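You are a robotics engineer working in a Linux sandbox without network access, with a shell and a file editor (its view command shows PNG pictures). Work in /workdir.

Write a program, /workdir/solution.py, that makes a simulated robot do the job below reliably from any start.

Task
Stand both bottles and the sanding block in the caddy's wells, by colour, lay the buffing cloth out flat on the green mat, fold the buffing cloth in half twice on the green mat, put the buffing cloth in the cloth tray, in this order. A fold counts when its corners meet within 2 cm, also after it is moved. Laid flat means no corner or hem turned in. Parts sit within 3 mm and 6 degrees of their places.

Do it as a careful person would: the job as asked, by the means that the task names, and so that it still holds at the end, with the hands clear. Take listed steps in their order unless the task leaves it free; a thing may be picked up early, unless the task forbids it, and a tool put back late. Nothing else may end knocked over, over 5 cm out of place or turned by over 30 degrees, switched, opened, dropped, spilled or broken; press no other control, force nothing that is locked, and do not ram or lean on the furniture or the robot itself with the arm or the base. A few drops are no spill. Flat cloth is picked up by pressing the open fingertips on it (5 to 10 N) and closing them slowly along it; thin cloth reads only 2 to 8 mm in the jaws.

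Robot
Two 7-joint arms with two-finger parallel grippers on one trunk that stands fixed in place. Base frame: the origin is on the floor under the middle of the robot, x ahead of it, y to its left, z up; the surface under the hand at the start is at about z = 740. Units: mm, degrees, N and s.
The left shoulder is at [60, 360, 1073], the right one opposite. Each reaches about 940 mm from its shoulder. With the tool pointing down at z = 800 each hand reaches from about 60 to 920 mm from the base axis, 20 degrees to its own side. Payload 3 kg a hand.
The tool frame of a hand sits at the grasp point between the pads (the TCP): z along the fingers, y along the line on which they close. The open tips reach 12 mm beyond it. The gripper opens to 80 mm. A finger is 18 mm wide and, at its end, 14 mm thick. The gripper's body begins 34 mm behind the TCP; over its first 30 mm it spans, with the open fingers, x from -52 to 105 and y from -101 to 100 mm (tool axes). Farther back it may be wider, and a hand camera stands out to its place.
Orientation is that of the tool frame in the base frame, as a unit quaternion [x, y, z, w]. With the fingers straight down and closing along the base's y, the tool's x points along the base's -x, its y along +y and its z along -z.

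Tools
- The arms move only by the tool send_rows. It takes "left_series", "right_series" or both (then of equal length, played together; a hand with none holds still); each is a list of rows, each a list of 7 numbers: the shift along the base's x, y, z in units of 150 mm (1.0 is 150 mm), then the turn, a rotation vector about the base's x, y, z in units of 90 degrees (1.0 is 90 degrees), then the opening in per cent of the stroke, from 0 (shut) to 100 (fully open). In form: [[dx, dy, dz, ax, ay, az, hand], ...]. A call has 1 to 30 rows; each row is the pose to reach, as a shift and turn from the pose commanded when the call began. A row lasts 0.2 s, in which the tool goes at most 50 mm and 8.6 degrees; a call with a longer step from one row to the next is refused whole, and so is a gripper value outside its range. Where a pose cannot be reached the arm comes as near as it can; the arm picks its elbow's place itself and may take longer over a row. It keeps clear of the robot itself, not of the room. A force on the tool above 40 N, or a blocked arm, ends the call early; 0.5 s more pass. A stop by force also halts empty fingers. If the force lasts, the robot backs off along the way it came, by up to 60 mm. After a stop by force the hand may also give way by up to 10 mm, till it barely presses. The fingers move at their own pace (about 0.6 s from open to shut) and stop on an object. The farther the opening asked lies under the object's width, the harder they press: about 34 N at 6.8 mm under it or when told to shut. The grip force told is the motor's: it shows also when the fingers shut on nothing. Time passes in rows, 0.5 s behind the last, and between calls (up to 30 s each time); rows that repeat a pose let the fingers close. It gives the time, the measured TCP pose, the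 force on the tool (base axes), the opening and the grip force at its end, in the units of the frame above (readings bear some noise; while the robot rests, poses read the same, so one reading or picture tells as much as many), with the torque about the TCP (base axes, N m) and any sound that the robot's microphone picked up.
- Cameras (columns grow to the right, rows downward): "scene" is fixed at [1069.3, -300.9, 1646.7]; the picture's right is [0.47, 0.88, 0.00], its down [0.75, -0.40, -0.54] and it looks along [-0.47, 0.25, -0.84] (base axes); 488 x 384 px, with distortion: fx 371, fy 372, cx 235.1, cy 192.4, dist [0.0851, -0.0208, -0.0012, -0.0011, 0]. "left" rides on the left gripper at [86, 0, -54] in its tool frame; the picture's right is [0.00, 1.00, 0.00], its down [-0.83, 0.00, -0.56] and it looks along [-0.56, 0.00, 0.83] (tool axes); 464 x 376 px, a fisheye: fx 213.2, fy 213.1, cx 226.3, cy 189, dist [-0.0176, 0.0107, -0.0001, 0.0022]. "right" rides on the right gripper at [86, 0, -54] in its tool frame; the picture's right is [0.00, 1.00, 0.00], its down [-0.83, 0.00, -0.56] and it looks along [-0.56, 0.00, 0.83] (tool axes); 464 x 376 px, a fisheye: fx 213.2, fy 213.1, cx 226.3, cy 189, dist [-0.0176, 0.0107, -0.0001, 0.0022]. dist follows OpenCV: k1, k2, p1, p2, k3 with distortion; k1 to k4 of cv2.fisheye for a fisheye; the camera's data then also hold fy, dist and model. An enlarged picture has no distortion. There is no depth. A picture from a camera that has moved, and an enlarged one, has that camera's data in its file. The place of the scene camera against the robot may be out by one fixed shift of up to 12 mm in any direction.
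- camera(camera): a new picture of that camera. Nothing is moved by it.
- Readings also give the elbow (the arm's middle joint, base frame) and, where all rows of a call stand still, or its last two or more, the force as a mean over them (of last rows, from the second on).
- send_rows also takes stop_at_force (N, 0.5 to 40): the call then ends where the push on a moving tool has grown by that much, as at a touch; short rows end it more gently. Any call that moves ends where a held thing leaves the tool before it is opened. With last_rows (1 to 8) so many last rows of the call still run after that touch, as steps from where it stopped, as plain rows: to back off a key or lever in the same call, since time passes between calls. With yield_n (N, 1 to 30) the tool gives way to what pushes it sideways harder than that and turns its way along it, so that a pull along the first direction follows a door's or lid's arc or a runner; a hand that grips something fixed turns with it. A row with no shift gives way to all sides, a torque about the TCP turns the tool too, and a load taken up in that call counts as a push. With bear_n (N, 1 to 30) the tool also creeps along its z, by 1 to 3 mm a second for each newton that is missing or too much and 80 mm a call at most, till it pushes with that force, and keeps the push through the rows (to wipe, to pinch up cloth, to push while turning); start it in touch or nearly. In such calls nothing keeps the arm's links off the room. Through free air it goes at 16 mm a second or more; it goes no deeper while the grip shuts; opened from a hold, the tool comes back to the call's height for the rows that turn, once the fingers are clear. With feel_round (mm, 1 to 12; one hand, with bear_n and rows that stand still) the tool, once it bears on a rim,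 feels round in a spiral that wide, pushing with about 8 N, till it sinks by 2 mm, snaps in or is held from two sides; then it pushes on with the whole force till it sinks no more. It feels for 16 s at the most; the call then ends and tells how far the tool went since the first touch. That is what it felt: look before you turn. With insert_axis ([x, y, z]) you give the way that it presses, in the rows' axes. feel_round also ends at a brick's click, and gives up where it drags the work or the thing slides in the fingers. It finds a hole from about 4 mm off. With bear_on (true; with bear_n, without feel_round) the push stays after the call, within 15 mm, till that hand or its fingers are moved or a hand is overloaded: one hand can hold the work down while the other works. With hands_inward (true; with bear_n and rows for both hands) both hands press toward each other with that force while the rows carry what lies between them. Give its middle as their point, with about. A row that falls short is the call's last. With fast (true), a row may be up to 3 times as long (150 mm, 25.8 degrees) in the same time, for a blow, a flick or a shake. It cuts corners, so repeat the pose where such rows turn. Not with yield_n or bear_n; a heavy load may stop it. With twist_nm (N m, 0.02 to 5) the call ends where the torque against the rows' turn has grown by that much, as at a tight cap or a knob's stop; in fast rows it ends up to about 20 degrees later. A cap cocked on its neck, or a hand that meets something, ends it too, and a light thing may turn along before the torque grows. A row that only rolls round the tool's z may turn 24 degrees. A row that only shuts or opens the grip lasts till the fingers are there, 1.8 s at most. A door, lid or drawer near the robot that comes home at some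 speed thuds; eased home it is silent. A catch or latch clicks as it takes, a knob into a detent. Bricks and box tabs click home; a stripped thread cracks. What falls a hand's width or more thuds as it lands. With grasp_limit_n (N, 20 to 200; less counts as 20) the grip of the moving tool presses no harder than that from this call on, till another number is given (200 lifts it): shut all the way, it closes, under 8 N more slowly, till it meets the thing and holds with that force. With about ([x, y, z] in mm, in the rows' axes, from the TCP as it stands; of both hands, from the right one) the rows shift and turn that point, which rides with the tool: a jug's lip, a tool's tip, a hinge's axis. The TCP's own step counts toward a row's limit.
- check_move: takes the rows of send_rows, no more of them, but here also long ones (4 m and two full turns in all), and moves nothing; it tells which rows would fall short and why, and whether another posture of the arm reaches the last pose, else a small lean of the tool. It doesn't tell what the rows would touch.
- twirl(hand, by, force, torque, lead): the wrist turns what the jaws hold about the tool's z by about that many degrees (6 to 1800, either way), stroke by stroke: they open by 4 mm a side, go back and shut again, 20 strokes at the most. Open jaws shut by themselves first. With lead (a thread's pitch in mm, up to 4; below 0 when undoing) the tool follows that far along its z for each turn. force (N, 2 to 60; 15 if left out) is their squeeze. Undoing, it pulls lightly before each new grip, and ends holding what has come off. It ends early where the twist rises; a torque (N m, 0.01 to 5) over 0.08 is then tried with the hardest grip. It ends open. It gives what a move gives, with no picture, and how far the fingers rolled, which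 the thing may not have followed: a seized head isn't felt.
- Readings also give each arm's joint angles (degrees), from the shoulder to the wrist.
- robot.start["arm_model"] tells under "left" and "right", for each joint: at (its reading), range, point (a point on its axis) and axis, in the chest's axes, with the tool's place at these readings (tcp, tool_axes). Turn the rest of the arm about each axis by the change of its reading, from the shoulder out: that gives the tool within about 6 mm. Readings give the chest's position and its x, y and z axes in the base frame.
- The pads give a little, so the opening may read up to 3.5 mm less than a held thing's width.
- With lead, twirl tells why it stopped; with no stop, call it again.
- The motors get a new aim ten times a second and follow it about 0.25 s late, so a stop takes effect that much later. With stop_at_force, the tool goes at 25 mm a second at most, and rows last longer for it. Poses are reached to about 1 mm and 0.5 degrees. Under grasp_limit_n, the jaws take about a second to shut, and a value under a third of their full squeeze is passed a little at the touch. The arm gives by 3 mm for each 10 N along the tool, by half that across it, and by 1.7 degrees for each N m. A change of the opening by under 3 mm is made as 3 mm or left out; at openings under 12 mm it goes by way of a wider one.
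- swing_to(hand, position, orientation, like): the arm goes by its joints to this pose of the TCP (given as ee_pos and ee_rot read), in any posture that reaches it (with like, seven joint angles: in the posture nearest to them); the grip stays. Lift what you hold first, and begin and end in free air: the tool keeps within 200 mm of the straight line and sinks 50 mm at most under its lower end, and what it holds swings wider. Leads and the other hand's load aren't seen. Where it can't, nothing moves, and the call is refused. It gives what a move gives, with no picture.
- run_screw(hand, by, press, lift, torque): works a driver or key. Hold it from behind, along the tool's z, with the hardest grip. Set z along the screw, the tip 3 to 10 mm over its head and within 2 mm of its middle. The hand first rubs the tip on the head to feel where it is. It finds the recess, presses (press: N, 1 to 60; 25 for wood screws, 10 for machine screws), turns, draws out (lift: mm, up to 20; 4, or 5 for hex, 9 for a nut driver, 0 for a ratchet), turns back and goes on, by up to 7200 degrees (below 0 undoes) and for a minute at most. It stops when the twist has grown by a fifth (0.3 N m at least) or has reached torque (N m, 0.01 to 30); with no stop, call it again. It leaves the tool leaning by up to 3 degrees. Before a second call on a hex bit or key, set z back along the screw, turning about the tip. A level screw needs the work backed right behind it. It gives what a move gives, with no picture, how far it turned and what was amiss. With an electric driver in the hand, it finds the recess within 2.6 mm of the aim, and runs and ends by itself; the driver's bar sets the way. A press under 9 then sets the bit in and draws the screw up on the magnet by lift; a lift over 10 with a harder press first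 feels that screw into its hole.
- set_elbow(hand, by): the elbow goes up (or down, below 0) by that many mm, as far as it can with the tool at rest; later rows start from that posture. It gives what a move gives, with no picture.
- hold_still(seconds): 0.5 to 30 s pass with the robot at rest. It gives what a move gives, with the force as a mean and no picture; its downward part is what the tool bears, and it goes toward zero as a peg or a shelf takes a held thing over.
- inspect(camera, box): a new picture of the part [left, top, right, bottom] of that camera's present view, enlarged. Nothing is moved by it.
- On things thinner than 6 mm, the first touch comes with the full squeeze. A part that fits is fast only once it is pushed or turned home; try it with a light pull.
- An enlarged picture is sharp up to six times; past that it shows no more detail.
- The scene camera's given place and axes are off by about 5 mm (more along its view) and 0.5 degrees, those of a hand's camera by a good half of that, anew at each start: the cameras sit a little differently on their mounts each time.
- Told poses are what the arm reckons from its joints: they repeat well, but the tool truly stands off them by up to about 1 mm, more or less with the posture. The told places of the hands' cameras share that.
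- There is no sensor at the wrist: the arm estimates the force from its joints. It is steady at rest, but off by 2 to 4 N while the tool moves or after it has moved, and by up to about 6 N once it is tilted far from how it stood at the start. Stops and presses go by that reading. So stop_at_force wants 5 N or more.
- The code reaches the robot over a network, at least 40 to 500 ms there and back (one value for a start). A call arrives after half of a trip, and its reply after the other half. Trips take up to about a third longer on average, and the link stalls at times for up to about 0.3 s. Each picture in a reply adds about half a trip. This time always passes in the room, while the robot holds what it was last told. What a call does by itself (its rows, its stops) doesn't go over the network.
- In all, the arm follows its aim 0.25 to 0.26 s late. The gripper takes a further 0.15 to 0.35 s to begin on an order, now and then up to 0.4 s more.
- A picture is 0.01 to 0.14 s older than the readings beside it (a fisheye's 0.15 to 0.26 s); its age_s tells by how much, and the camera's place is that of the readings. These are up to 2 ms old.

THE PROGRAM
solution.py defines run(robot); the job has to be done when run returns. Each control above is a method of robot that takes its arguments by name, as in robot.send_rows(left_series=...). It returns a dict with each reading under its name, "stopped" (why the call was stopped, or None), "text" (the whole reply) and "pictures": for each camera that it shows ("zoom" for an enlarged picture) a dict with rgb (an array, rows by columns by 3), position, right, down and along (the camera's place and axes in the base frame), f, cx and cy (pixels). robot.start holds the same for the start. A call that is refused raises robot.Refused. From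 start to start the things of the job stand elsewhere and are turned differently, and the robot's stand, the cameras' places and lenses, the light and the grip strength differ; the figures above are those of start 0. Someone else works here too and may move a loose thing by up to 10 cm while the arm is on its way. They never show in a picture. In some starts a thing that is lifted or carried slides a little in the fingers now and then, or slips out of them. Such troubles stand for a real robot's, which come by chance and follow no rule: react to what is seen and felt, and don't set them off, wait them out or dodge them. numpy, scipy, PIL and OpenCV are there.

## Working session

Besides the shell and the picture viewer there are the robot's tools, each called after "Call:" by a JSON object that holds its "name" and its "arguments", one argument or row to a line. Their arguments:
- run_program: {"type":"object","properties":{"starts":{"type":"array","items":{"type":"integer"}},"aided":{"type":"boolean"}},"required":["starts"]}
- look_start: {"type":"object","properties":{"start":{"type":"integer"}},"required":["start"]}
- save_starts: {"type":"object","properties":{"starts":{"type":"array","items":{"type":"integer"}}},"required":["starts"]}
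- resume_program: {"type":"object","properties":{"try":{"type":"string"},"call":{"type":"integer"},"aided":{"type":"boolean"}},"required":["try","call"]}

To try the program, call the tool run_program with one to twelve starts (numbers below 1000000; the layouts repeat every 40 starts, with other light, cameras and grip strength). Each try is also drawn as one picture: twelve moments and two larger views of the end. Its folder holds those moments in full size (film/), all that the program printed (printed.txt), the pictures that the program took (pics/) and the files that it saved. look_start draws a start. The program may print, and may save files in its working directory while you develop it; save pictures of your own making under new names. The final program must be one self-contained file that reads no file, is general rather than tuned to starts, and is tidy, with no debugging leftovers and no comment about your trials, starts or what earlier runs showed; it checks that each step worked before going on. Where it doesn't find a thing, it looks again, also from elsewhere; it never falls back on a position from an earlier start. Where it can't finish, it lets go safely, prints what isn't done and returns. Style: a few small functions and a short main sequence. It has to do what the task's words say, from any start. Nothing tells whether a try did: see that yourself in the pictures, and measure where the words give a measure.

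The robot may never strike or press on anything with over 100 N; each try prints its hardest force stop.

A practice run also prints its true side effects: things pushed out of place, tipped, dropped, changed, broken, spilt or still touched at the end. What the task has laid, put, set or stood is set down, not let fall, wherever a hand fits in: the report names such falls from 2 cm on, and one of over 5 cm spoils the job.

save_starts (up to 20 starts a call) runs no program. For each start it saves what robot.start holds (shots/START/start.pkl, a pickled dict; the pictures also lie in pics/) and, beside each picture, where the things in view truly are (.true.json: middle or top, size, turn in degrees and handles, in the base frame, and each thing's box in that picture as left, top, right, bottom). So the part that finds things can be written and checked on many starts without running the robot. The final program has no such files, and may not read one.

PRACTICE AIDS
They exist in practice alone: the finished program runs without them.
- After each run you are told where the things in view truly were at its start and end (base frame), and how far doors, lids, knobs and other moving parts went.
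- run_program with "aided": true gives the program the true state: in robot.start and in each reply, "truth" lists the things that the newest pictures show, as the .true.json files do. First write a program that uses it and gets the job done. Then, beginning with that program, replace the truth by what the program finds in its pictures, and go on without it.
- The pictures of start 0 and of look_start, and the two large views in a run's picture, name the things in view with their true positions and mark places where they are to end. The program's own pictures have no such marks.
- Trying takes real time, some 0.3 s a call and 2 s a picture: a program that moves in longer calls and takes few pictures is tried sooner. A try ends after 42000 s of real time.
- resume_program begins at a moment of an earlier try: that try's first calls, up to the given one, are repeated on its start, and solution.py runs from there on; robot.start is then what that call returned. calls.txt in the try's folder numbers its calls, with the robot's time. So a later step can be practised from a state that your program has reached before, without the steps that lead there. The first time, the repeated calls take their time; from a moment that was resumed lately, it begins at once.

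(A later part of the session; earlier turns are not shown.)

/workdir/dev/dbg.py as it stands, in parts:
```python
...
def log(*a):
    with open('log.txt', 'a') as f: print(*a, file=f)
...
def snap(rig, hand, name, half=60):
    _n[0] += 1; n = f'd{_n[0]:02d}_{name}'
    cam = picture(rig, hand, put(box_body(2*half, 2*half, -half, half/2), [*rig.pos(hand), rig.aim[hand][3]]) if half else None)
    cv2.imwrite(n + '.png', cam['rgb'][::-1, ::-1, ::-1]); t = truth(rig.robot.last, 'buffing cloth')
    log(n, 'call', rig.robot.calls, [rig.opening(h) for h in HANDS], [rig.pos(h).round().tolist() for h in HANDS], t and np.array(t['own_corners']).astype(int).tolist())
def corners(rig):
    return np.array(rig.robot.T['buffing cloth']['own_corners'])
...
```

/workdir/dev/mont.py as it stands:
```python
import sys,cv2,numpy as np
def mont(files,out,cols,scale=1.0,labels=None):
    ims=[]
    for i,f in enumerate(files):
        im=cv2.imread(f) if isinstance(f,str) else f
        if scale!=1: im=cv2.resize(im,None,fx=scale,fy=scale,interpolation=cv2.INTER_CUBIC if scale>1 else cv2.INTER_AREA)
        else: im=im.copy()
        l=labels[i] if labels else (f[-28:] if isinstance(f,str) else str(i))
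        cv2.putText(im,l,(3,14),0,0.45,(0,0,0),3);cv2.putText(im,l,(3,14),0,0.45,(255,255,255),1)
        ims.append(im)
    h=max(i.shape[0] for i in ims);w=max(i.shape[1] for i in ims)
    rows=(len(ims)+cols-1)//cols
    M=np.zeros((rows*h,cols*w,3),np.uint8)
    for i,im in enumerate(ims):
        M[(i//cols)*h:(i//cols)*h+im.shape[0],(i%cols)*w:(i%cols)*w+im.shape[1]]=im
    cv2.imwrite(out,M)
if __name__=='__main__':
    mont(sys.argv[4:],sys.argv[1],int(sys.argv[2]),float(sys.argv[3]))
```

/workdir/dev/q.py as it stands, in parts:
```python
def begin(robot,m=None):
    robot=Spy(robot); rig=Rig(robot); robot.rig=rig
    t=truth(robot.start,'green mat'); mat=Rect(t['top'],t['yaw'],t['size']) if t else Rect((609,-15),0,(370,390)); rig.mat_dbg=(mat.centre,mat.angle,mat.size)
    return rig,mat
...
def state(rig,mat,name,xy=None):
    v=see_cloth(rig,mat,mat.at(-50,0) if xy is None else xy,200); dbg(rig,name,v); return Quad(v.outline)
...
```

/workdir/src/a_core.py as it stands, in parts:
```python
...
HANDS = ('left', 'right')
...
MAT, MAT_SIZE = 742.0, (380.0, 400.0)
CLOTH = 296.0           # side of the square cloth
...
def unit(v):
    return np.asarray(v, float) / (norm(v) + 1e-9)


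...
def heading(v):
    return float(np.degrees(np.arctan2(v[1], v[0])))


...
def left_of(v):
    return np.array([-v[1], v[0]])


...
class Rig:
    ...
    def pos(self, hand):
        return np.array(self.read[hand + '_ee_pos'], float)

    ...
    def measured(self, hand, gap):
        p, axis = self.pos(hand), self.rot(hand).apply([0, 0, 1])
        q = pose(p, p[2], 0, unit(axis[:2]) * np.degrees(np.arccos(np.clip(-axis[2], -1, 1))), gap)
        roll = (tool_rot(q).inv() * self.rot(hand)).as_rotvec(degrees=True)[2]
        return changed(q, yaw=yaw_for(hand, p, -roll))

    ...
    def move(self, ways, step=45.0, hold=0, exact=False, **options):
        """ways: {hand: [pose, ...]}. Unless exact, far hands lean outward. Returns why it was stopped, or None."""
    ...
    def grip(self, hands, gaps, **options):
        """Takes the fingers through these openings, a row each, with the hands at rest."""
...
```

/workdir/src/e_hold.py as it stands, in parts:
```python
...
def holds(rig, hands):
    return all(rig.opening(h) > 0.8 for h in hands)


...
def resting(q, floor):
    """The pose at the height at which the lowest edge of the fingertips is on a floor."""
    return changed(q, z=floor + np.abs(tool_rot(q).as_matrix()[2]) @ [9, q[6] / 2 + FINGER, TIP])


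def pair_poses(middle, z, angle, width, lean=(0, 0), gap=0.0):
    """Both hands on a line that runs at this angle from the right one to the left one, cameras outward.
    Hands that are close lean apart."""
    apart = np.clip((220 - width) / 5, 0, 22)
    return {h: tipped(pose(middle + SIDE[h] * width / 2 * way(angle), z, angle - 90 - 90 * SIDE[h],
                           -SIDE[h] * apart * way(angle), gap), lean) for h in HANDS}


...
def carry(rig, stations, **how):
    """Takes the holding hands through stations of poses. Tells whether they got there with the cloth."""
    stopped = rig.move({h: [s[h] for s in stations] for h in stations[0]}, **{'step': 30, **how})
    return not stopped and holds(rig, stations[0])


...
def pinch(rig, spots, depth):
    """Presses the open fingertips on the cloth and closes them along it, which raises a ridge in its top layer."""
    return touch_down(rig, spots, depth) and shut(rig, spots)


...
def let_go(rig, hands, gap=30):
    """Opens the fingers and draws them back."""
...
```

```bash
cd /workdir; cat src/b_see.py dev/dbg.py dev/q.py dev/k1.py dev/y.sh dev/b.sh
```

```text
# ---------------------------------------------------------------- cameras

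def project(cam, points):
    d = np.atleast_2d(np.asarray(points, float)) - cam['position']
    x, y, z = d @ cam['right'], d @ cam['down'], d @ cam['along']
    k = cam.get('dist')
    if k is not None and cam.get('model') == 'fisheye':
        r = np.hypot(x, y) + 1e-9
        t = np.arctan2(r, z)
        scale = t * np.polyval([k[3], k[2], k[1], k[0], 1], t * t) / r
        a, b = x * scale, y * scale
    else:
        a, b = x / np.maximum(z, 1), y / np.maximum(z, 1)
        if k is not None:
            r2 = np.minimum(a * a + b * b, 2.0)
            scale = np.polyval([k[4], k[1], k[0], 1], r2)
            a, b = (a * scale + 2 * k[2] * a * b + k[3] * (r2 + 2 * a * a),
                    b * scale + k[2] * (r2 + 2 * b * b) + 2 * k[3] * a * b)
    return np.stack([cam['f'] * a + cam['cx'], cam.get('fy', cam['f']) * b + cam['cy']], 1)


def turned(cam, turn, position):
    return dict(cam, position=position, **{a: turn.apply(np.array(cam[a])) for a in ('right', 'down', 'along')})


def remounted(cam, mount):
    """A hand's camera shifted (mm) and turned (degrees) in the tool's axes."""
    shift, turn = cam['tool'].apply(np.reshape(mount, (2, 3)))
    return turned(cam, Rot.from_rotvec(turn, degrees=True), cam['position'] + shift)


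def picture(rig, hand, points=None):
    """A picture of a hand's camera; with points, an enlarged one of the part that holds them."""
    if points is None:
        cam = rig.robot.camera(camera=hand)['pictures'][hand]
    else:
        start = rig.robot.start
        whole = turned(start['pictures'][hand], rig.rot(hand) * Rot.from_quat(start[hand + '_ee_rot']).inv(),
                       rig.pos(hand) + rig.rot(hand).apply(LENS))
        size, uv = np.array(whole['rgb'].shape[1::-1]), project(whole, points)
        low, high = np.clip(uv.min(0), 0, size - 24), np.clip(uv.max(0) + 1, 24, size)
        box = [int(v) for v in (*low, *np.maximum(high, low + 24))]
        cam = rig.robot.inspect(camera=hand, box=box)['pictures']['zoom']
    return remounted(dict(cam, tool=rig.rot(hand)), rig.mount[hand])


def view_pose(target, distance, yaw, lean=(0, 0)):
    """A pose that has the target in the part of the hand camera's picture that the fingers leave free."""
    q = pose((0, 0), 0, yaw, lean)
    sight = np.array([-np.sin(np.radians(18)), 0, np.cos(np.radians(18))])
    q[:3] = np.asarray(target) - tool_rot(q).apply(LENS + distance * sight)
    return q


def hsv(rgb):
    """Hue in degrees, saturation and value from 0 to 1."""
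    return cv2.split(cv2.cvtColor(rgb.astype(np.float32) / 255, cv2.COLOR_RGB2HSV))


class Plan:
    """A picture laid onto a level plane: a square map round a point."""

    def __init__(self, cam, centre, half, z, grain=1.0):
        self.cam, self.grain, self.origin = cam, grain, np.asarray(centre[:2], float) - half
        steps = np.arange(0, 2 * half, grain)
        self.x, self.y = np.meshgrid(self.origin[0] + steps, self.origin[1] + steps)
        self.points = np.stack([self.x.ravel(), self.y.ravel(), np.full(self.x.size, z)], 1)
        uv = project(cam, self.points).astype(np.float32).reshape(*self.x.shape, 2)
        height, width = cam['rgb'].shape[:2]
        self.seen = (uv[..., 0] >= 0) & (uv[..., 0] <= width - 1) & (uv[..., 1] >= 0) & (uv[..., 1] <= height - 1)
        self.rgb = cv2.remap(cam['rgb'], uv, None, cv2.INTER_LINEAR)

    def place(self, pixels):
        return self.origin + np.asarray(pixels, float).reshape(-1, 2) * self.grain

    def sample(self, image, xy):
        return ndimage.map_coordinates(image, ((np.atleast_2d(xy) - self.origin) / self.grain).T[::-1],
                                       order=1, mode='nearest')


# ---------------------------------------------------------------- finding rigid things

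def box_body(length, width, low, high):
    return np.array([[a * length / 2, b * width / 2, z] for a in (-1, 1) for b in (-1, 1) for z in (low, high)])


def round_body(diameter, low, high):
    return np.array([[*way(a) * diameter / 2, z] for a in range(0, 360, 10) for z in (low, high)])


def put(body, place):
    """A body's points at a place: x, y, z and the turn about the vertical."""
    c, s = way(place[3])
    return body @ np.array([[c, s, 0], [-s, c, 0], [0, 0, 1]]) + place[:3]


def colour_mask(rgb, colour):
    hue, sat, val = hsv(cv2.GaussianBlur(rgb, (0, 0), 0.6))
    if colour == 'dark':
        return (val < 0.16) | ((val < 0.68) & (sat < np.maximum(0.2, 0.75 - 1.2 * val)))
    if colour == 'yellow':      # pale in the light, a deep brown in the shade
        return (hue > np.minimum(16 + 28 * val, 33)) & (hue < 70) & (sat > np.clip(1.5 - hue / 50, 0.35, 0.72)) & (val > 0.1)
    middle, spread, least = {'green': (135, 45, 0.25), 'blue': (215, 25, 0.3), 'red': (354, 17, 0.45)}[colour]
    return (np.abs(wrap(hue - middle)) < spread) & (sat > least) & (val > 0.08)


def find_edges(cam, mask, body, place, reach, count=64):
    """Follows a convex body's silhouette and finds the border of its colour within reach (mm) of it.
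    Returns the body's points, and for each the line in the picture that it should fall on, scaled to mm."""
    uv = project(cam, put(body, place))
    hull = cv2.convexHull(uv.astype(np.float32), returnPoints=False)[:, 0]
    hull = np.r_[hull, hull[0]]
    sides = np.diff(uv[hull], axis=0)
    run = np.r_[0, np.cumsum(np.linalg.norm(sides, axis=1))]
    marks = (np.arange(count) + 0.5) * run[-1] / count
    own = np.stack([np.interp(marks, run, c) for c in body[hull].T], 1)
    normal = sides[np.searchsorted(run, marks) - 1][:, ::-1] * [1, -1]
    normal /= np.linalg.norm(normal, axis=1, keepdims=True)
    scale = norm(put(body, place).mean(0) - cam['position']) / cam['f']
    steps = np.arange(-reach / scale - 2, reach / scale + 2, 0.5)
    between = steps[:-1] + 0.25
    start = project(cam, put(own, place))
    lines = (start[:, None] + steps[:, None] * normal[:, None]).astype(np.float32)
    inside = cv2.remap(mask.astype(np.float32), lines, None, cv2.INTER_LINEAR, borderMode=cv2.BORDER_REPLICATE) > 0.5
    border = inside[:, :-1] & ~inside[:, 1:] & (np.abs(between) <= reach / scale)
    nearest = between[np.where(border, np.abs(between), np.inf).argmin(1)]
    shades = cv2.remap(cam['rgb'].astype(np.float32), lines, None, cv2.INTER_LINEAR)
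    weight = ((np.diff(shades, axis=1) ** 2).sum(2) + 1e-6) * (np.abs(between - nearest[:, None]) <= 1.5)
    offset = (normal * start).sum(1) + weight @ between / weight.sum(1)
    found = border.any(1)
    return own[found], scale * normal[found], scale * offset[found]


def fit(views, place, reaches=(12, 6, 3), with_mount=False):
    """Fits bodies that share one place to pictures, if asked together with the camera's mount.
    views: (camera, mask, body). Returns the place, the share of the silhouettes found there, and the mount."""
    views = [(cam, ndimage.binary_fill_holes(mask), body) for cam, mask, body in views]
    trust = np.array([1e-3, 1e-3, 1e-2, 0.5, 0.5, 0.5, 5, 5, 5])[:9 if with_mount else 3]

    def unpack(x):
        cams = [remounted(cam, x[3:]) if with_mount else cam for cam, _, _ in views]
        return np.asarray(place, float) + [x[0], x[1], 0, x[2]], cams

    def misfit(x):
        at, cams = unpack(x)
        return np.concatenate([(project(cam, put(own, at)) * normal).sum(1) - offset
                               for cam, (own, normal, offset) in zip(cams, edges)])

    x = np.zeros(len(trust))
    for reach in reaches:
        at, cams = unpack(x)
        edges = [find_edges(cam, mask, body, at, reach) for cam, (_, mask, body) in zip(cams, views)]
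        x = optimize.least_squares(lambda x: np.r_[trust * x, np.arctan(misfit(x) * 2 / reach) * reach / 2],
                                   x, max_nfev=20).x
    at, cams = unpack(x)
    tolerance = max(1.5, 1.3 * norm(at[:3] - cams[0]['position']) / cams[0]['f'])
    return at, (np.abs(misfit(x)) < tolerance).sum() / (64 * len(views)), x[3:]


def find_sheet(cams, colour, size, z):
    """A rectangular patch of one colour and about this size, from the camera that is nearest to it."""
    found = []
    for cam in cams:
        plan = Plan(cam, (680, 0), 800, z, 2.5)
        mask = ndimage.binary_opening(colour_mask(plan.rgb, colour), iterations=3)
        for contour in cv2.findContours(mask.astype(np.uint8), cv2.RETR_EXTERNAL, cv2.CHAIN_APPROX_SIMPLE)[0]:
            points = plan.place(contour).astype(np.float32)
            centre, sides, angle = cv2.minAreaRect(points)
            if max(abs(s / size - 1) for s in sides) < 0.14 and cv2.contourArea(points) > 0.6 * size ** 2:
                found.append((norm(centre - cam['position'][:2]), Rect(centre, angle, sides)))
    return min(found, key=lambda f: f[0])[1] if found else None


def survey(rig):
    """Finds the mat and the tray from high above."""
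    mat = tray = None
    for x, y in ((520, 330), (610, 240), (450, 390)):
        rig.move({h: [changed(rig.aim[h], z=CLEAR), pose((x, SIDE[h] * y), CLEAR)] for h in HANDS}, hold=1)
        cams = [picture(rig, h) for h in HANDS]
        mat = mat or find_sheet(cams, 'green', 380, MAT)
        tray = tray or find_sheet(cams, 'blue', TRAY_SIZE, TRAY_RIM - 6)
        if mat and tray:
            return mat, tray
    raise Failed('the tray was not found' if mat else 'the mat was not found')


import pickle, time
_n = [0]
_T0 = time.time()
def log(*a):
    with open('log.txt', 'a') as f: print(*a, file=f)
def truth(r, name, key=None):
    for t in r.get('truth', []):
        if t['name'] == name and (key is None or key in t): return t
def dbg(rig, name, view=None):
    _n[0] += 1; n = f'd{_n[0]:02d}_{name}'
    if view is None:
        c = np.mean([rig.pos(h) for h in HANDS if rig.aim[h][6] < 1] or [np.array([650, 0, 800])], 0)
        r = rig.robot.inspect(camera='scene', box=_box(rig, put(box_body(340, 340, 742, c[2] + 30), [c[0], c[1], 0, 0])))
        cv2.imwrite(n + '.png', r['pictures']['zoom']['rgb'][:, :, ::-1]); t = truth(r, 'buffing cloth')
    else:
        t = rig.__dict__.get('truth_cloth')
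        pickle.dump((view.plan.cam, t, view.plan.origin + view.plan.x.shape[0] * view.plan.grain / 2, rig.__dict__.get('mat_dbg')), open(n + '.pkl', 'wb'))
    log(n, 't', rig.read['t'], 'call', rig.robot.calls, [rig.opening(h) for h in HANDS], t and np.array(t['own_corners']).astype(int).tolist(), t and t['lies_open'])
def _box(rig, pts):
    uv = project(rig.robot.start['pictures']['scene'], pts)
    return [int(v) for v in (*np.clip(uv.min(0), 0, [450, 350]), *np.clip(uv.max(0), 30, [488, 384]))]
class Spy:
    """counts calls, logs stops, keeps the truth"""
    def __init__(s, robot):
        s._r = robot; s.start = robot.start; s.Refused = robot.Refused; s.calls = 0; s.rig = None; s.T = {}; s.keep(robot.start)
        if 'scene' not in s.start.get('pictures', {}) or 'left' not in s.start['pictures'] or 'right' not in s.start['pictures']:
            s.start = dict(s.start); s.start['pictures'] = {}
            for c in ('scene', 'left', 'right'):
                r = robot.camera(camera=c); s.start['pictures'][c] = r['pictures'][c]; s.calls += 1
                s.start['truth'] = s.start.get('truth', []) + r.get('truth', [])
            if 'left_ee_pos' not in s.start:
                r = robot.hold_still(seconds=0.5); s.calls += 1
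                s.start.update({k: v for k, v in r.items() if k not in ('pictures', 'truth')})
    def keep(s, r):
        for t in r.get('truth', []): s.T[t['name'] + ('_top' if 'top' in t else '')] = t
    def __getattr__(s, name):
        f = getattr(s._r, name)
        def g(**kw):
            r = f(**kw); s.calls += 1
            if r.get('stopped'): log('  STOP call', s.calls, r["stopped"][:230])
            if name == 'send_rows':
                extra = [l for l in r['text'].split('\n') if not l.startswith(('t:', 'left_', 'right_', 'chest', 'left joints', 'right joints', 'stop'))]
                if extra: log('  call', s.calls, ' | '.join(extra)[:260])
            if s.rig is not None and truth(r, 'buffing cloth'): s.rig.truth_cloth = truth(r, 'buffing cloth')
            s.last = r; s.keep(r)
            return r
        return g
def dbg_pic(rig, name):
    _n[0] += 1; n = f'p{_n[0]:02d}_{name}'
    (k, cam), = rig.robot.last['pictures'].items()
    pickle.dump((cam, dict(rig.robot.T), {k: v for k, v in rig.read.items() if k not in ('pictures', 'truth')}, dict(rig.mount)), open(n + '.pkl', 'wb'))
    log(n, 't', rig.read['t'], 'call', rig.robot.calls, [rig.read[h + '_joint angles'] for h in HANDS if rig.pos(h)[2] < 1100])
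def snap(rig, hand, name, half=60):
    _n[0] += 1; n = f'd{_n[0]:02d}_{name}'
    cam = picture(rig, hand, put(box_body(2*half, 2*half, -half, half/2), [*rig.pos(hand), rig.aim[hand][3]]) if half else None)
    cv2.imwrite(n + '.png', cam['rgb'][::-1, ::-1, ::-1]); t = truth(rig.robot.last, 'buffing cloth')
    log(n, 'call', rig.robot.calls, [rig.opening(h) for h in HANDS], [rig.pos(h).round().tolist() for h in HANDS], t and np.array(t['own_corners']).astype(int).tolist())
def corners(rig):
    return np.array(rig.robot.T['buffing cloth']['own_corners'])
def dbg_near(rig, plan, mask):
    _n[0] += 1; n = f'd{_n[0]:02d}_near'; im = plan.rgb[:, :, ::-1].copy()
    im[mask & ~ndimage.binary_erosion(mask)] = 255
    t = truth(rig.robot.last, 'buffing cloth')
    for k in (t['own_corners'] if t else []): cv2.circle(im, tuple(((np.array(k[:2]) - plan.origin) / plan.grain).astype(int).tolist()), 2, (255, 0, 255), 1)
    cv2.circle(im, (100, 100), 17, (255, 255, 0), 1)
    cv2.imwrite(n + '.png', im); log(n, 'call', rig.robot.calls, [rig.opening(h) for h in HANDS], t and np.array(t['own_corners']).astype(int).tolist())
def spread_of(rig):
    if 'buffing cloth' not in rig.robot.T: return None
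    C = corners(rig); D = C[:, None] - C; return round(float(np.linalg.norm(D[..., :2], axis=2).max())), round(float(np.linalg.norm(D, axis=2).max()))

def begin(robot,m=None):
    robot=Spy(robot); rig=Rig(robot); robot.rig=rig
    t=truth(robot.start,'green mat'); mat=Rect(t['top'],t['yaw'],t['size']) if t else Rect((609,-15),0,(370,390)); rig.mat_dbg=(mat.centre,mat.angle,mat.size)
    return rig,mat
def fake_obstacles(rig,mat,tray):
    T=rig.robot.T; parts=make_parts(); sd=-np.sign(mat.local(tray.centre)[1]); caddy=np.array([*mat.at(-70*sd,270*sd),BENCH,mat.angle+90+90*sd])
    P=[put(p.shape.skin,p.seat(caddy)) for p in parts]+[put(p.shape.skin,[*T[p.name]['centre'][:2],BENCH,T[p.name]['yaw']]) for p in parts if p.name in T]
    P.append([[*tray.at(*p),TRAY_RIM] for t in np.linspace(-105,105,15) for e in (-105,105) for p in ((t,e),(e,t))])
    return np.vstack(P)
def rel(rig,a,b):
    """corner offsets (along a->b, across) from the first"""
    C=corners(rig); s=unit(b-a); t=-left_of(s)*np.sign(s[1]); o=C.mean(0)
    return [(round((c-o)[:2]@s),round((c-o)[:2]@t),round(c[2]-743)) for c in C]
def folds(rig,mat,tray,sheet,stage=0):
    res=[]
    if sheet is not None:
        start,angle=place_for_folds(mat,rig.obstacles); log('fold once',mat.local(start).round(),round(angle-mat.angle))
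        if fold_once(rig,mat,sheet,start,angle): let_go(rig,HANDS)
        put_down(rig,mat)
    for k in range(3):
        strip=state(rig,mat,'top')
        if not strip.matches(150,294,24): return 'no strip',res
        log('  short',pairs(rig)); res.append([round(norm(p)) for p in pairs(rig)])
        c=fold_again(rig,mat,strip)
        put_down(rig,mat)
        if c is not None: break
    else: return 'missed',res
    for k in range(3):
        sq=state(rig,mat,'top'); res.append(spread_of(rig)); log('  short',rel(rig,strip.corners[0]+strip.corners[3]-c,c))
        if not sq.matches(150,150,25): return 'no square',res
        t=stow(rig,mat,tray,sq,c)
        if t: let_go(rig,[h for h in HANDS if rig.aim[h][6]<1],40)
        put_down(rig,mat)
        if t: break
    v=see_cloth(rig,mat,t.centre if t else mat.centre,150); dbg(rig,'top',v); Quad(v.outline); res.append(spread_of(rig))
    return 'stowed' if t else 'not stowed',res


def state(rig,mat,name,xy=None):
    v=see_cloth(rig,mat,mat.at(-50,0) if xy is None else xy,200); dbg(rig,name,v); return Quad(v.outline)
def pairs(rig):
    C=corners(rig); D=np.linalg.norm(C[:,None]-C,axis=2)+1e3*np.eye(4)
    return [(C[i]-C[j]).astype(int).tolist() for i,j in enumerate(D.argmin(1)) if i<j]

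def run(robot):
    robot=Spy(robot); rig=Rig(robot); robot.rig=rig
    mat,tray=survey(rig); obs=rig.obstacles=fake_obstacles(rig,mat,tray)
    for h in HANDS: mat=measure_mat(rig,h,mat)
    rig.mat_dbg=(mat.centre,mat.angle,mat.size); log('true mat',robot.T['green mat_top'])
    try: print(folds(rig,mat,tray,spread_cloth(rig,mat,tray,obs),obs))
    except Failed as e: print(e)
    log('real',round(time.time()-_T0))
#!/bin/bash
cd /workdir; W=170 COLS=${COLS:-7} N=${N:-280} HALF=${HALF:-115} dev/z.sh _s | grep 'RESULT\|STOP\|runs\|shut\|reach\|ROOM' | grep -v 'RESULT side' | sed 's/RESULT //; s/, /,/g'
#!/bin/bash
cd /workdir; cat $(ls src/[a-y]*.py) dev/dbg.py "$@" > solution.py; python3 -c "import solution"
```

```bash
cd /workdir; grep -h 'RESULT\|shut\|STOP' runs/099_start5/log.txt | cut -c1-200; echo; grep -h 'RESULT\|shut\|STOP' runs/094_start15/log.txt | cut -c1-200; echo;  grep -h 'RESULT\|shut\|STOP' runs/096_start15/log.txt | cut -c1-200; ls runs | tail -20; cat dev/z.sh dev/vz.py
```

```text
RESULT before ([(14, -7, 5), (-7, -7, 3), (0, 0, 0), (1, 13, 10)], (24, 24))
RESULT level left [[4.6, -31.0], [3.9, -24.0], [3.3, -6.0]]
RESULT end [(42, 6.3)]
  shut [4.6] call 17
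RESULT held ([(9, -6, 0), (-7, -7, 2), (0, 0, 0), (-5, 15, 2)], (25, 25))
RESULT ([(4, -6, 1), (-12, -6, 3), (0, 0, 0), (-10, 16, 3)], (26, 26))
RESULT ([(5, -6, 2), (-11, -7, 3), (0, 0, 0), (-12, 14, 3)], (26, 26))
RESULT ([(2, -7, 2), (-9, -6, -10), (0, 0, 0), (-7, 17, -5)], (26, 26))
RESULT ([(-5, -5, 3), (-21, -4, 3), (0, 0, 0), (-20, 17, -1)], (27, 27))
RESULT side 29 [[704, 331, 748], [707, 347, 749], [698, 328, 745], [686, 350, 745]]
RESULT after ([(-4, -5, 3), (-20, -6, 4), (0, 0, 0), (-20, 16, 0)], (26, 26))

RESULT level left [[1.6, -36.0], [0.6, -31.0], [-0.1, -35.0], [-0.3, -30.0], [-0.5, -7.0]]
RESULT level right [[2.3, 9.0]]
  STOP call 25 stopped in row 15 (left hand): the held thing left the tool; the commanded pose is now the measured one
RESULT end [(-41, 3.6), (25, 0.5)]
  shut [10.0, 4.4] call 28
RESULT side 40 [[572, -73, 754], [591, -110, 743], [608, -118, 743], [584, -72, 760]]

RESULT side 8 [[572, -70, 758], [591, -110, 743], [608, -118, 743], [584, -71, 762]]
RESULT side 10 [[590, -143, 752], [590, -111, 743], [608, -118, 743], [589, -105, 765]]
RESULT side 13 [[589, -143, 749], [590, -111, 743], [608, -118, 743], [586, -121, 759]]
RESULT side 19 [[589, -143, 749], [590, -111, 743], [608, -118, 743], [586, -121, 759]]
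RESULT side 21 [[590, -145, 749], [590, -111, 743], [608, -118, 743], [588, -126, 754]]
RESULT side 24 [[589, -145, 747], [590, -111, 743], [608, -118, 743], [586, -124, 755]]
090_start5
090_start6
090_start7
090_start8
090_start9
091_start15
092_start15
093_start0
094_start15
095_start15
096_start15
097_start15
098_start15
099_start5
100_start0
101_start0
102_start15
103_start15
104_start15
105_start15
#!/bin/bash
cd /workdir; d=$(ls -d runs/* | tail -1); cut -c1-${W:-170} $d/log.txt | grep -v '^settle\|as was asked'; echo $d $(tail -1 $d/calls.txt); rm -f dev/m1.png; python3 dev/vz.py $d/d[0-9]*${1:-top}*
import sys,pickle,glob,os;sys.path.insert(0,'dev')
from mont import mont
for _f in 'a_core b_see d_clothsee'.split(): exec(open(f'src/{_f}.py').read())
ims=[];L=[];H=int(os.environ.get('HALF',185));N=int(os.environ.get('N',480))
for f in sys.argv[1:]:
    if f.endswith('png'):
        im=cv2.imread(f); ims.append(cv2.resize(im,None,fx=N/max(im.shape),fy=N/max(im.shape))); L.append(f[14:-4]); continue
    cam,t,c,m=pickle.load(open(f,'rb'))[:4]
    v=ClothView(Plan(cam,c,260,744),Rect(*m)); p=Plan(cam,v.centre,H,744,2*H/N)
    g=p.rgb[:,:,1].astype(float); mk=cloth_mask(p,Rect(*m)); med=np.median(g[mk]); im=p.rgb[:,:,::-1].copy()
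    e=np.clip((cv2.GaussianBlur(g,(0,0),1)/med-1)*330+150,0,255).astype(np.uint8); im[mk]=e[mk][:,None]
    for k in (t['own_corners'] if t else []):
        k=np.array(k); kk=cam['position']+(k-cam['position'])*(744-cam['position'][2])/(k[2]-cam['position'][2])
        o=tuple(((kk[:2]-p.origin)/p.grain).astype(int).tolist()); cv2.circle(im,o,3,(255,0,255),1); cv2.putText(im,f'{k[2]-743:.0f}',(o[0]+6,o[1]+4),0,0.4,(0,0,255),1)
    ims.append(im); L.append(f[5:8]+f[14:-4])
mont(ims,'dev/m1.png',int(os.environ.get('COLS',4)),1,L)
```

```bash
cd /workdir; ls runs/094_start15 runs/096_start15 runs/099_start5 | tr '\n' ' '; COLS=6 N=300 HALF=115 python3 dev/vz.py runs/094_start15/d*_s.* runs/096_start15/d*_s.* runs/099_start5/d*_s.* ; python3 - <<'E'
import json,glob
f=sorted(glob.glob('/workdir/shots/0/pics/*scene*.true.json'))[0]
for t in json.load(open(f)) if isinstance(json.load(open(f)),list) else json.load(open(f)).get('things',[]):
    if 'cloth' in t['name']: print(t)
E
```

```text
runs/094_start15: calls.txt d01_top.pkl d02_s.png d03_s.png d04_s.png d05_s.png d06_s.png d07_s.png d08_s.pkl film film.png log.txt pics printed.txt solution.py  runs/096_start15: calls.txt d01_top.pkl d02_s.png d03_s.png d04_s.png d05_s.pkl d06_s.png d07_s.png d08_s.png d09_s.pkl film film.png log.txt pics printed.txt solution.py  runs/099_start5: calls.txt d01_s.pkl d02_s.png d03_s.png d04_s.png d05_s.png d06_s.png d07_s.png d08_s.png d09_s.pkl film film.png log.txt pics printed.txt solution.py {'name': 'buffing cloth', 'centre': [568.0, 45.0, 763.0], 'corners': [[663.0, 52.0, 767.0], [533.0, 113.0, 744.0], [469.0, 40.0, 753.0], [570.0, -28.0, 755.0]], 'top_z': 816.0, 'own_corners': [[608.0, -19.0, 743.0], [663.0, 52.0, 767.0], [519.0, 28.0, 743.0], [504.0, -41.0, 753.0]], 'lies_open':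 0.22, 'box': [221, 151, 278, 205]}
{'name': 'cloth tray', 'top': [691.0, 353.0, 744.0], 'size': [204.0, 204.0], 'yaw': 73.0}
{'name': 'cloth tray', 'centre': [691.0, 353.0, 752.0], 'size': [210.0, 210.0, 25.0], 'yaw': 73.0, 'tilt': 0, 'foot_top_z': [740.0, 765.0], 'box': [324, 132, 421, 205]}
```

View /workdir/dev/m1.png

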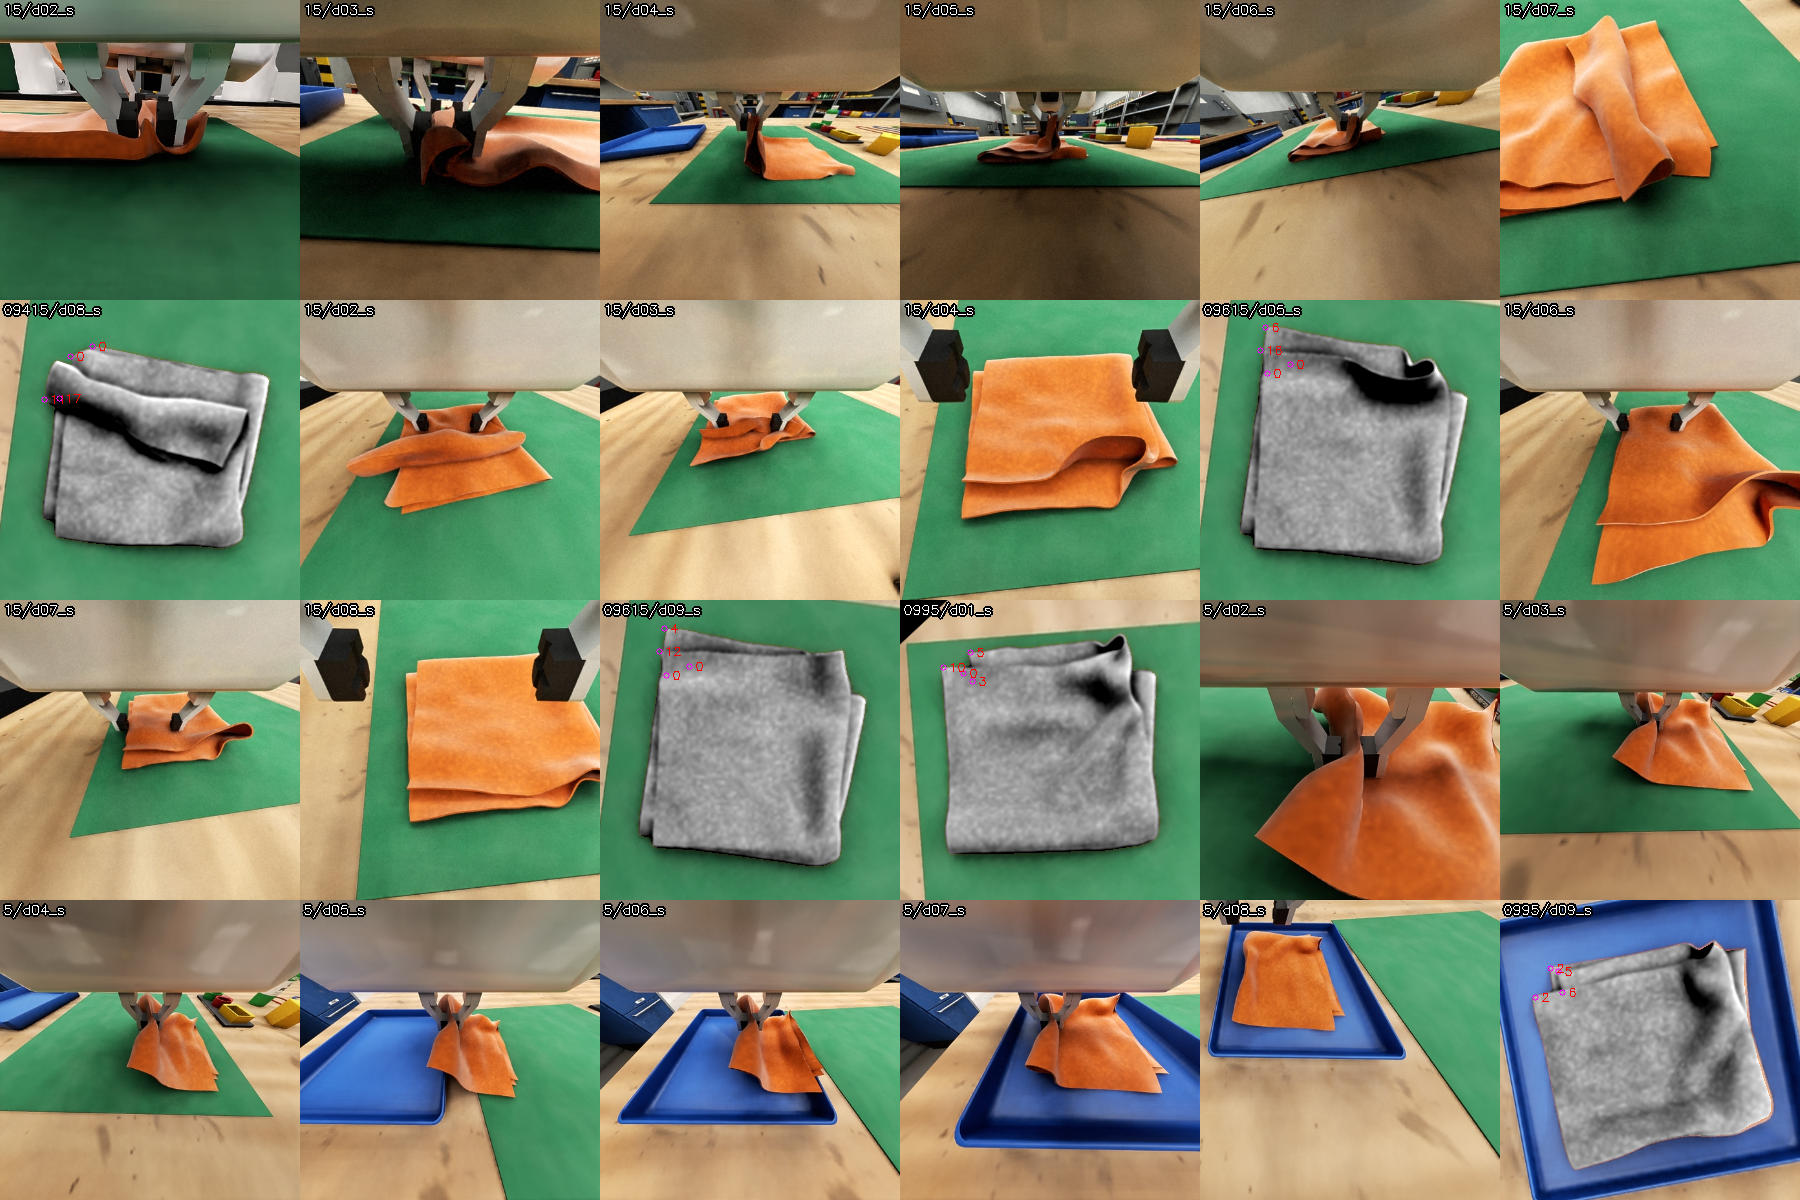

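```bash
cd /workdir; for s in 5 7 9 14 15; do echo == $s; grep -A16 '^fold once' runs/090_start$s/log.txt | grep -v 'settle\|near\|as was' | cut -c1-170 | head -9; done; echo; grep -h 'RESULT\|shut\|STOP' runs/100_start0/log.txt runs/101_start0/log.txt runs/103_start15/log.txt| cut -c1-150
```

```text
== 5
fold once [-133.    0.] 102
  pressed [(0.3, 8.1, 0.32), (0.1, 7.4, -0.16)]
  shut [1.9, 3.2] call 116
  corners [540. 171.] [588. -45.] [11.  4.]
  corners [538. 169.] [594. -46.] [ 2. -1.]
d11_top t 346.3 call 130 [79.9, 79.9] [[539, 167, 743], [573, 16, 743], [599, -80, 743], [542, 198, 754]] 0.42
  quad [[589, -90], [710, -14], [691, 211], [531, 202]] [147. 261.] 14.8 9.7
real 656
== 7
fold once [-133.    0.] 102
  pressed [(0.1, 7.0, 0.16), (-0.5, 6.4, -0.18)]
  shut [2.8, 2.8] call 190
  corners [540. 193.] [633. -79.] [14.  7.]
  corners [542. 194.] [634. -79.] [1. 0.]
d17_top t 499.1 call 203 [80.0, 79.7] [[623, -76, 743], [637, -80, 746], [545, 196, 749], [557, 172, 744]] 0.49
  quad [[634, -85], [767, -40], [678, 246], [537, 197]] [145. 299.] 8.5 7.6
  short [[-14, 4, -3], [-12, 24, 5]]
fold again right 157 [50, 90, 108, 95, 48]
== 9
fold once [-133.  -30.] 102
  pressed [(0.3, 8.7, 0.3), (0.2, 7.2, -0.14)]
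  STOP call 106 stopped in row 6 (left hand): the force on the tool passed its limit at 46 N (the readings are from after the stop); the commanded pose is now the measure
  shut [2.3, 9.4] call 107
  corners [525. 194.] [632. -78.] [11.  3.]
  corners [529. 195.] [632. -78.] [2. 0.]
d11_top t 319.9 call 120 [80.0, 80.0] [[632, -78, 745], [532, 195, 743], [531, 191, 744], [632, -63, 744]] 0.49
  quad [[622, -89], [766, -36], [660, 248], [527, 195]] [148. 301.] 13.7 10.2
  short [[0, -15, 1], [1, 4, -1]]
== 14
fold once [-133.  -15.] 102
  pressed [(0.0, 7.3, 0.2), (0.4, 6.7, -0.22)]
  shut [2.5, 2.5] call 136
  corners [583. 315.] [596.  27.] [13. -1.]
  corners [585. 316.] [601.  27.] [4. 0.]
d12_top t 362.6 call 149 [80.1, 80.1] [[591, 33, 748], [603, 27, 752], [585, 314, 745], [595, 297, 771]] 0.46
  quad [[600, 26], [741, 28], [725, 332], [588, 319]] [140. 299.] 2.8 7.5
  short [[-12, 6, -4], [-10, 17, -26]]
fold again right 367 [50, 90, 108, 95, 48]
== 15
fold once [-164.   30.] 90
  pressed [(0.6, 6.3, -0.1), (-0.6, 6.5, 0.07)]
  shut [3.2, 3.2] call 85
  corners [548. 172.] [ 607. -119.] [ 20. -10.]
  corners [548. 170.] [ 608. -120.] [ 1. -1.]
d09_top t 268.5 call 98 [79.6, 80.0] [[543, 161, 744], [596, -113, 743], [608, -118, 744], [549, 169, 744]] 0.49
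  quad [[588, -121], [740, -96], [686, 200], [548, 170]] [147. 298.] 11.5 12.5
  short [[-6, -8, 0], [-12, 5, -1]]
fold again right 238 [50, 90, 108, 95, 48]

  STOP call 10 stopped in row 7 (left hand): the force on the tool changed by as much as was asked; the commanded pose now lies on the row's line, as 
  STOP call 11 stopped in row 6 (right hand): the force on the tool changed by as much as was asked; the commanded pose now lies on the row's line, as
  STOP call 13 stopped in row 2 (right hand): the force on the tool passed its limit at 69 N (the readings are from after the stop); the commanded pos
  shut [0.0, 1.5] call 15
RESULT down 0.3 [-0.8, 2.8, 5.2]
  STOP call 23 stopped in row 7 (right hand): the force on the tool changed by as much as was asked; the commanded pose now lies on the row's line, as
RESULT down 2.9 [-1.7, -1.5, 3.8]
RESULT opened [[0.8, 1.3, -0.7], [-0.1, -1.2, -1.2]]
  shut [0.0, 0.0] call 40
RESULT down 0.4 [-2.2, 2.2, 7.8]
  STOP call 48 stopped in row 9 (right hand): the force on the tool changed by as much as was asked; the commanded pose now lies on the row's line, as
RESULT down 4.0 [0.4, 0.0, 4.9]
RESULT opened [[-0.3, 0.9, 0.0], [1.4, 1.2, -1.1]]
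RESULT level left [[1.2, -15.0], [1.1, -7.0]]
RESULT level right [[1.1, -21.0], [1.1, -3.0]]
  STOP call 20 stopped in row 5 (left hand): the force on the tool passed its limit at 58 N (the readings are from after the stop); the commanded pose
RESULT end [(23, 38.5), (-23, -0.6)]
  shut [2.3, 2.5] call 24
RESULT side 31 [[765, -164, 743], [475, -157, 743], [473, 127, 743], [763, 130, 743]]
RESULT level left [[1.1, -5.0]]
RESULT level right [[1.1, -6.0]]
  STOP call 44 stopped in row 8 (left hand): the force on the tool passed its limit at 42 N (the readings are from after the stop); the commanded pose
RESULT end [(59, 2.4), (-20, -1.0)]
  shut [2.3, 2.5] call 47
RESULT side 54 [[747, -179, 743], [461, -153, 743], [475, 129, 743], [763, 115, 743]]
RESULT level left [[1.8, -27.0], [1.7, -15.0]]
RESULT end [(-1, 11.3)]
  shut [5.2] call 18
RESULT == scoop 62 2.2 8 3.6
RESULT side 24 [[565, 187, 743], [586, -96, 743], [608, -113, 743], [562, 180, 743]]
RESULT level right [[1.8, -35.0], [1.5, 14.0], [1.6, 3.0]]
RESULT end [(11, 10.3)]
  shut [3.2] call 40
RESULT == scoop 50 2.2 8 3.2
RESULT side 46 [[551, 180, 743], [604, -101, 743], [614, -115, 743], [553, 174, 743]]
RESULT start [(-15, 7.8)]
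RESULT end [(79, 2.6)]
  shut [4.8] call 58
RESULT == scoop2 74 2.6 1.2 4.8
RESULT side 64 [[538, 141, 744], [591, -76, 743], [594, -84, 743], [549, 147, 743]]
RESULT start [(38, 7.8)]
RESULT end [(15, 6.5)]
  shut [4.4] call 74
RESULT == scoop2 62 1.6 1.2 4.4
RESULT side 80 [[560, 107, 755], [585, -85, 743], [591, -84, 743], [557, 108, 743]]
```

```bash
cd /workdir; F=""; for s in 5 7 9 14 15; do n=$(grep -A22 '^fold once' runs/090_start$s/log.txt | grep -o '^d[0-9]*_top' | head -1); F="$F runs/090_start$s/$n.pkl"; done; COLS=5 N=360 HALF=175 python3 dev/vz.py $F $(ls runs/101_start0/d*_s.png | head -10)
```

```text
(no output)
```

View /workdir/dev/m1.png

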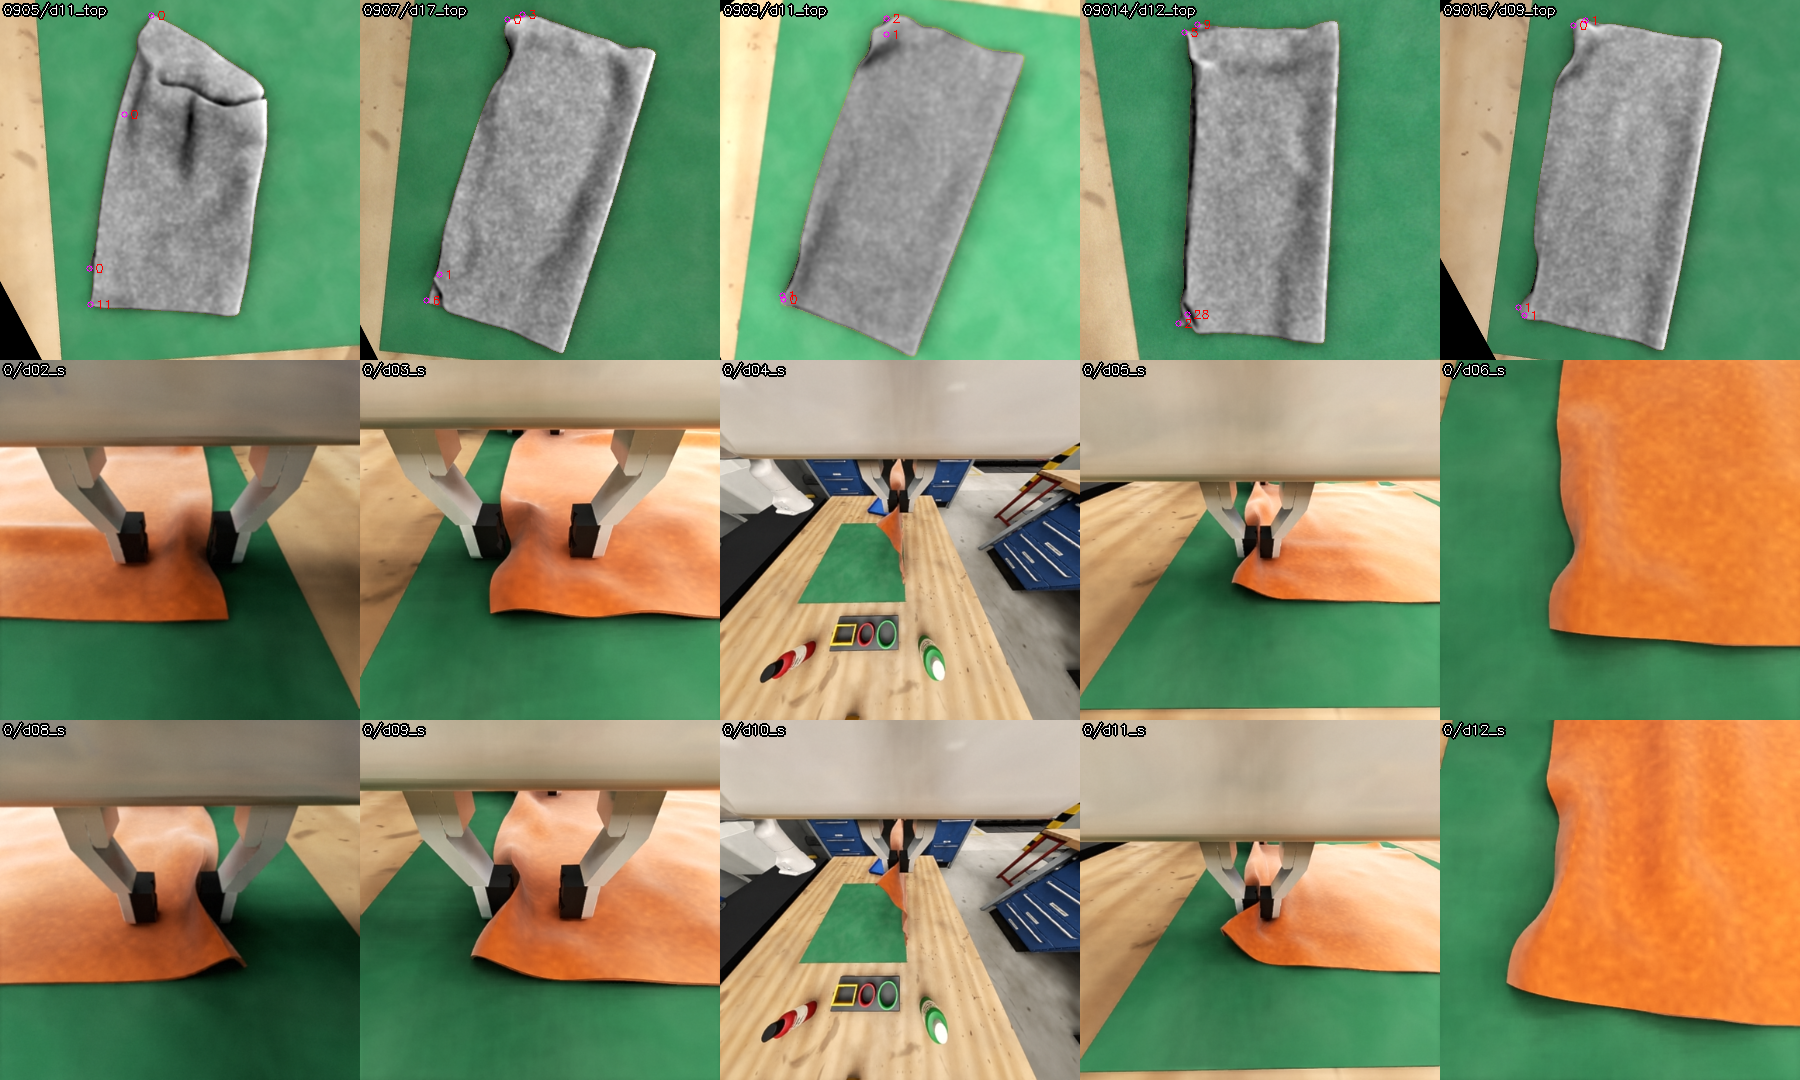

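```bash
cd /workdir; cat > dev/k7.py <<'E'
def unpinch(rig,inward,gap,force=6):
    Q={h:rig.aim[h].copy() for h in HANDS}
    for h in HANDS: rig.move({h:[resting(Q[h],MAT-1)]},step=1.4,exact=True,stop_at_force=8)
    for h in HANDS:
        rig.grip([h],[0]*2,bear_n=force); log('RESULT down',round(rig.pos(h)[2]-resting(Q[h],MAT)[2],1),rig.read[h+'_ft_force'][2])
    for h in HANDS: snap(rig,h,'s',60)
    rig.read=rig.robot.send_rows(**{h+'_series':[[*(-g/2*inward/150).tolist(),0,0,0,0,g/0.8] for g in np.linspace(12,gap,int(gap/6)).tolist()] for h in HANDS})
    log('RESULT opened',[rig.read[h+'_ft_force'][2] for h in HANDS])
    for h in HANDS: rig.aim[h]=rig.measured(h,gap); snap(rig,h,'s',70)
def run(robot):
    rig,mat=begin(robot)
    for spare,gap,inset in ((25,70,16),(25,62,28)):
        sh=state(rig,mat,'top',mat.centre); r,l=sh.corners[[0,3]]; s=unit(l-r); t=-left_of(s); m=(r+l)/2; a=heading(s); W=CLOTH-2*spare
        spots=pair_poses(m+(inset+gap/2)*t,MAT+15,a,W,gap=gap)
        pinch(rig,spots,2)
        for h in HANDS: snap(rig,h,'s',60)
        if holds(rig,HANDS):
            P=lambda run,z: pair_poses(m+run*t,MAT+z,a,W)
            e=inset+gap
            carry(rig,[P(120,120)],hold=2); snap(rig,'left','s',60)
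            carry(rig,[P(e-12,45),P(e-14,30),P(e,20)],step=12,hold=1)
            unpinch(rig,t,gap)
        let_go(rig,HANDS); state(rig,mat,'s',mat.centre)
E
cat dev/tr.py dev/k7.py > dev/k8.py; dev/b.sh dev/q.py dev/k8.py
```

```text
(no output)
```

Call:
{"name": "resume_program", "arguments": {
  "try": "080_start0",
  "call": 70,
  "aided": true
}}

```text
start 0: the program ran to its end; ended at 255 s after 40 calls; force stops 1, the hardest at 76 N; side effects: none; picture: runs/106_start0/film.png
truly, at the start (base frame, mm): polish bottle middle [852.0, -316.0, 790.0], turned -155.0 degrees; sealant bottle middle [525.0, -319.0, 786.0], turned 58.0 degrees; sanding block middle [676.0, -437.0, 763.0], turned -91.0 degrees; buffing cloth middle [568.0, 45.0, 763.0], its own corners [[608.0, -19.0, 743.0], [663.0, 52.0, 767.0], [519.0, 28.0, 743.0], [504.0, -41.0, 753.0]], 22% lying open; green mat top [609.0, -15.0, 742.0], turned 90.0 degrees; cloth tray top [691.0, 353.0, 744.0], turned 73.0 degrees; polishing caddy middle [680.0, -285.0, 754.0], turned -180.0 degrees; red plug middle [583.0, -530.0, 746.0], turned 90.0 degrees; right lamp cluster middle [485.0, -601.0, 804.0], turned 90.0 degrees; red plug middle [583.0, -580.0, 746.0], turned 90.0 degrees; red test lead middle [702.0, -555.0, 742.0]; cloth tray middle [691.0, 353.0, 752.0], turned 73.0 degrees; blue plug middle [583.0, -630.0, 746.0], turned 90.0 degrees; blue plug middle [583.0, -680.0, 746.0], turned 90.0 degrees
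truly, at the end (base frame, mm): polish bottle middle [852.0, -316.0, 790.0], turned -155.0 degrees; sealant bottle middle [525.0, -319.0, 786.0], turned 58.0 degrees; sanding block middle [676.0, -437.0, 763.0], turned -91.0 degrees; buffing cloth middle [600.0, -16.0, 746.0], its own corners [[734.0, -162.0, 743.0], [487.0, -153.0, 743.0], [472.0, 124.0, 743.0], [739.0, 130.0, 743.0]], 87% lying open; green mat top [609.0, -15.0, 742.0], turned 90.0 degrees; cloth tray top [691.0, 353.0, 744.0], turned 73.0 degrees; polishing caddy middle [680.0, -285.0, 754.0], turned -180.0 degrees
```

```bash
cd /workdir; COLS=8 N=240 HALF=175 dev/y.sh
```

```text
  STOP call 13 stopped in row 2 (right hand): the force on the tool passed its limit at 76 N (the readings are from after the stop); the commanded pose is now the measure
  STOP call 14 stopped in row 9 (right hand): the held thing left the tool; the commanded pose is now the measured one
  shut [0.0,9.1] call 15
  shut [2.5,0.0] call 33
runs/106_start0 110 255.3 s inspect
```

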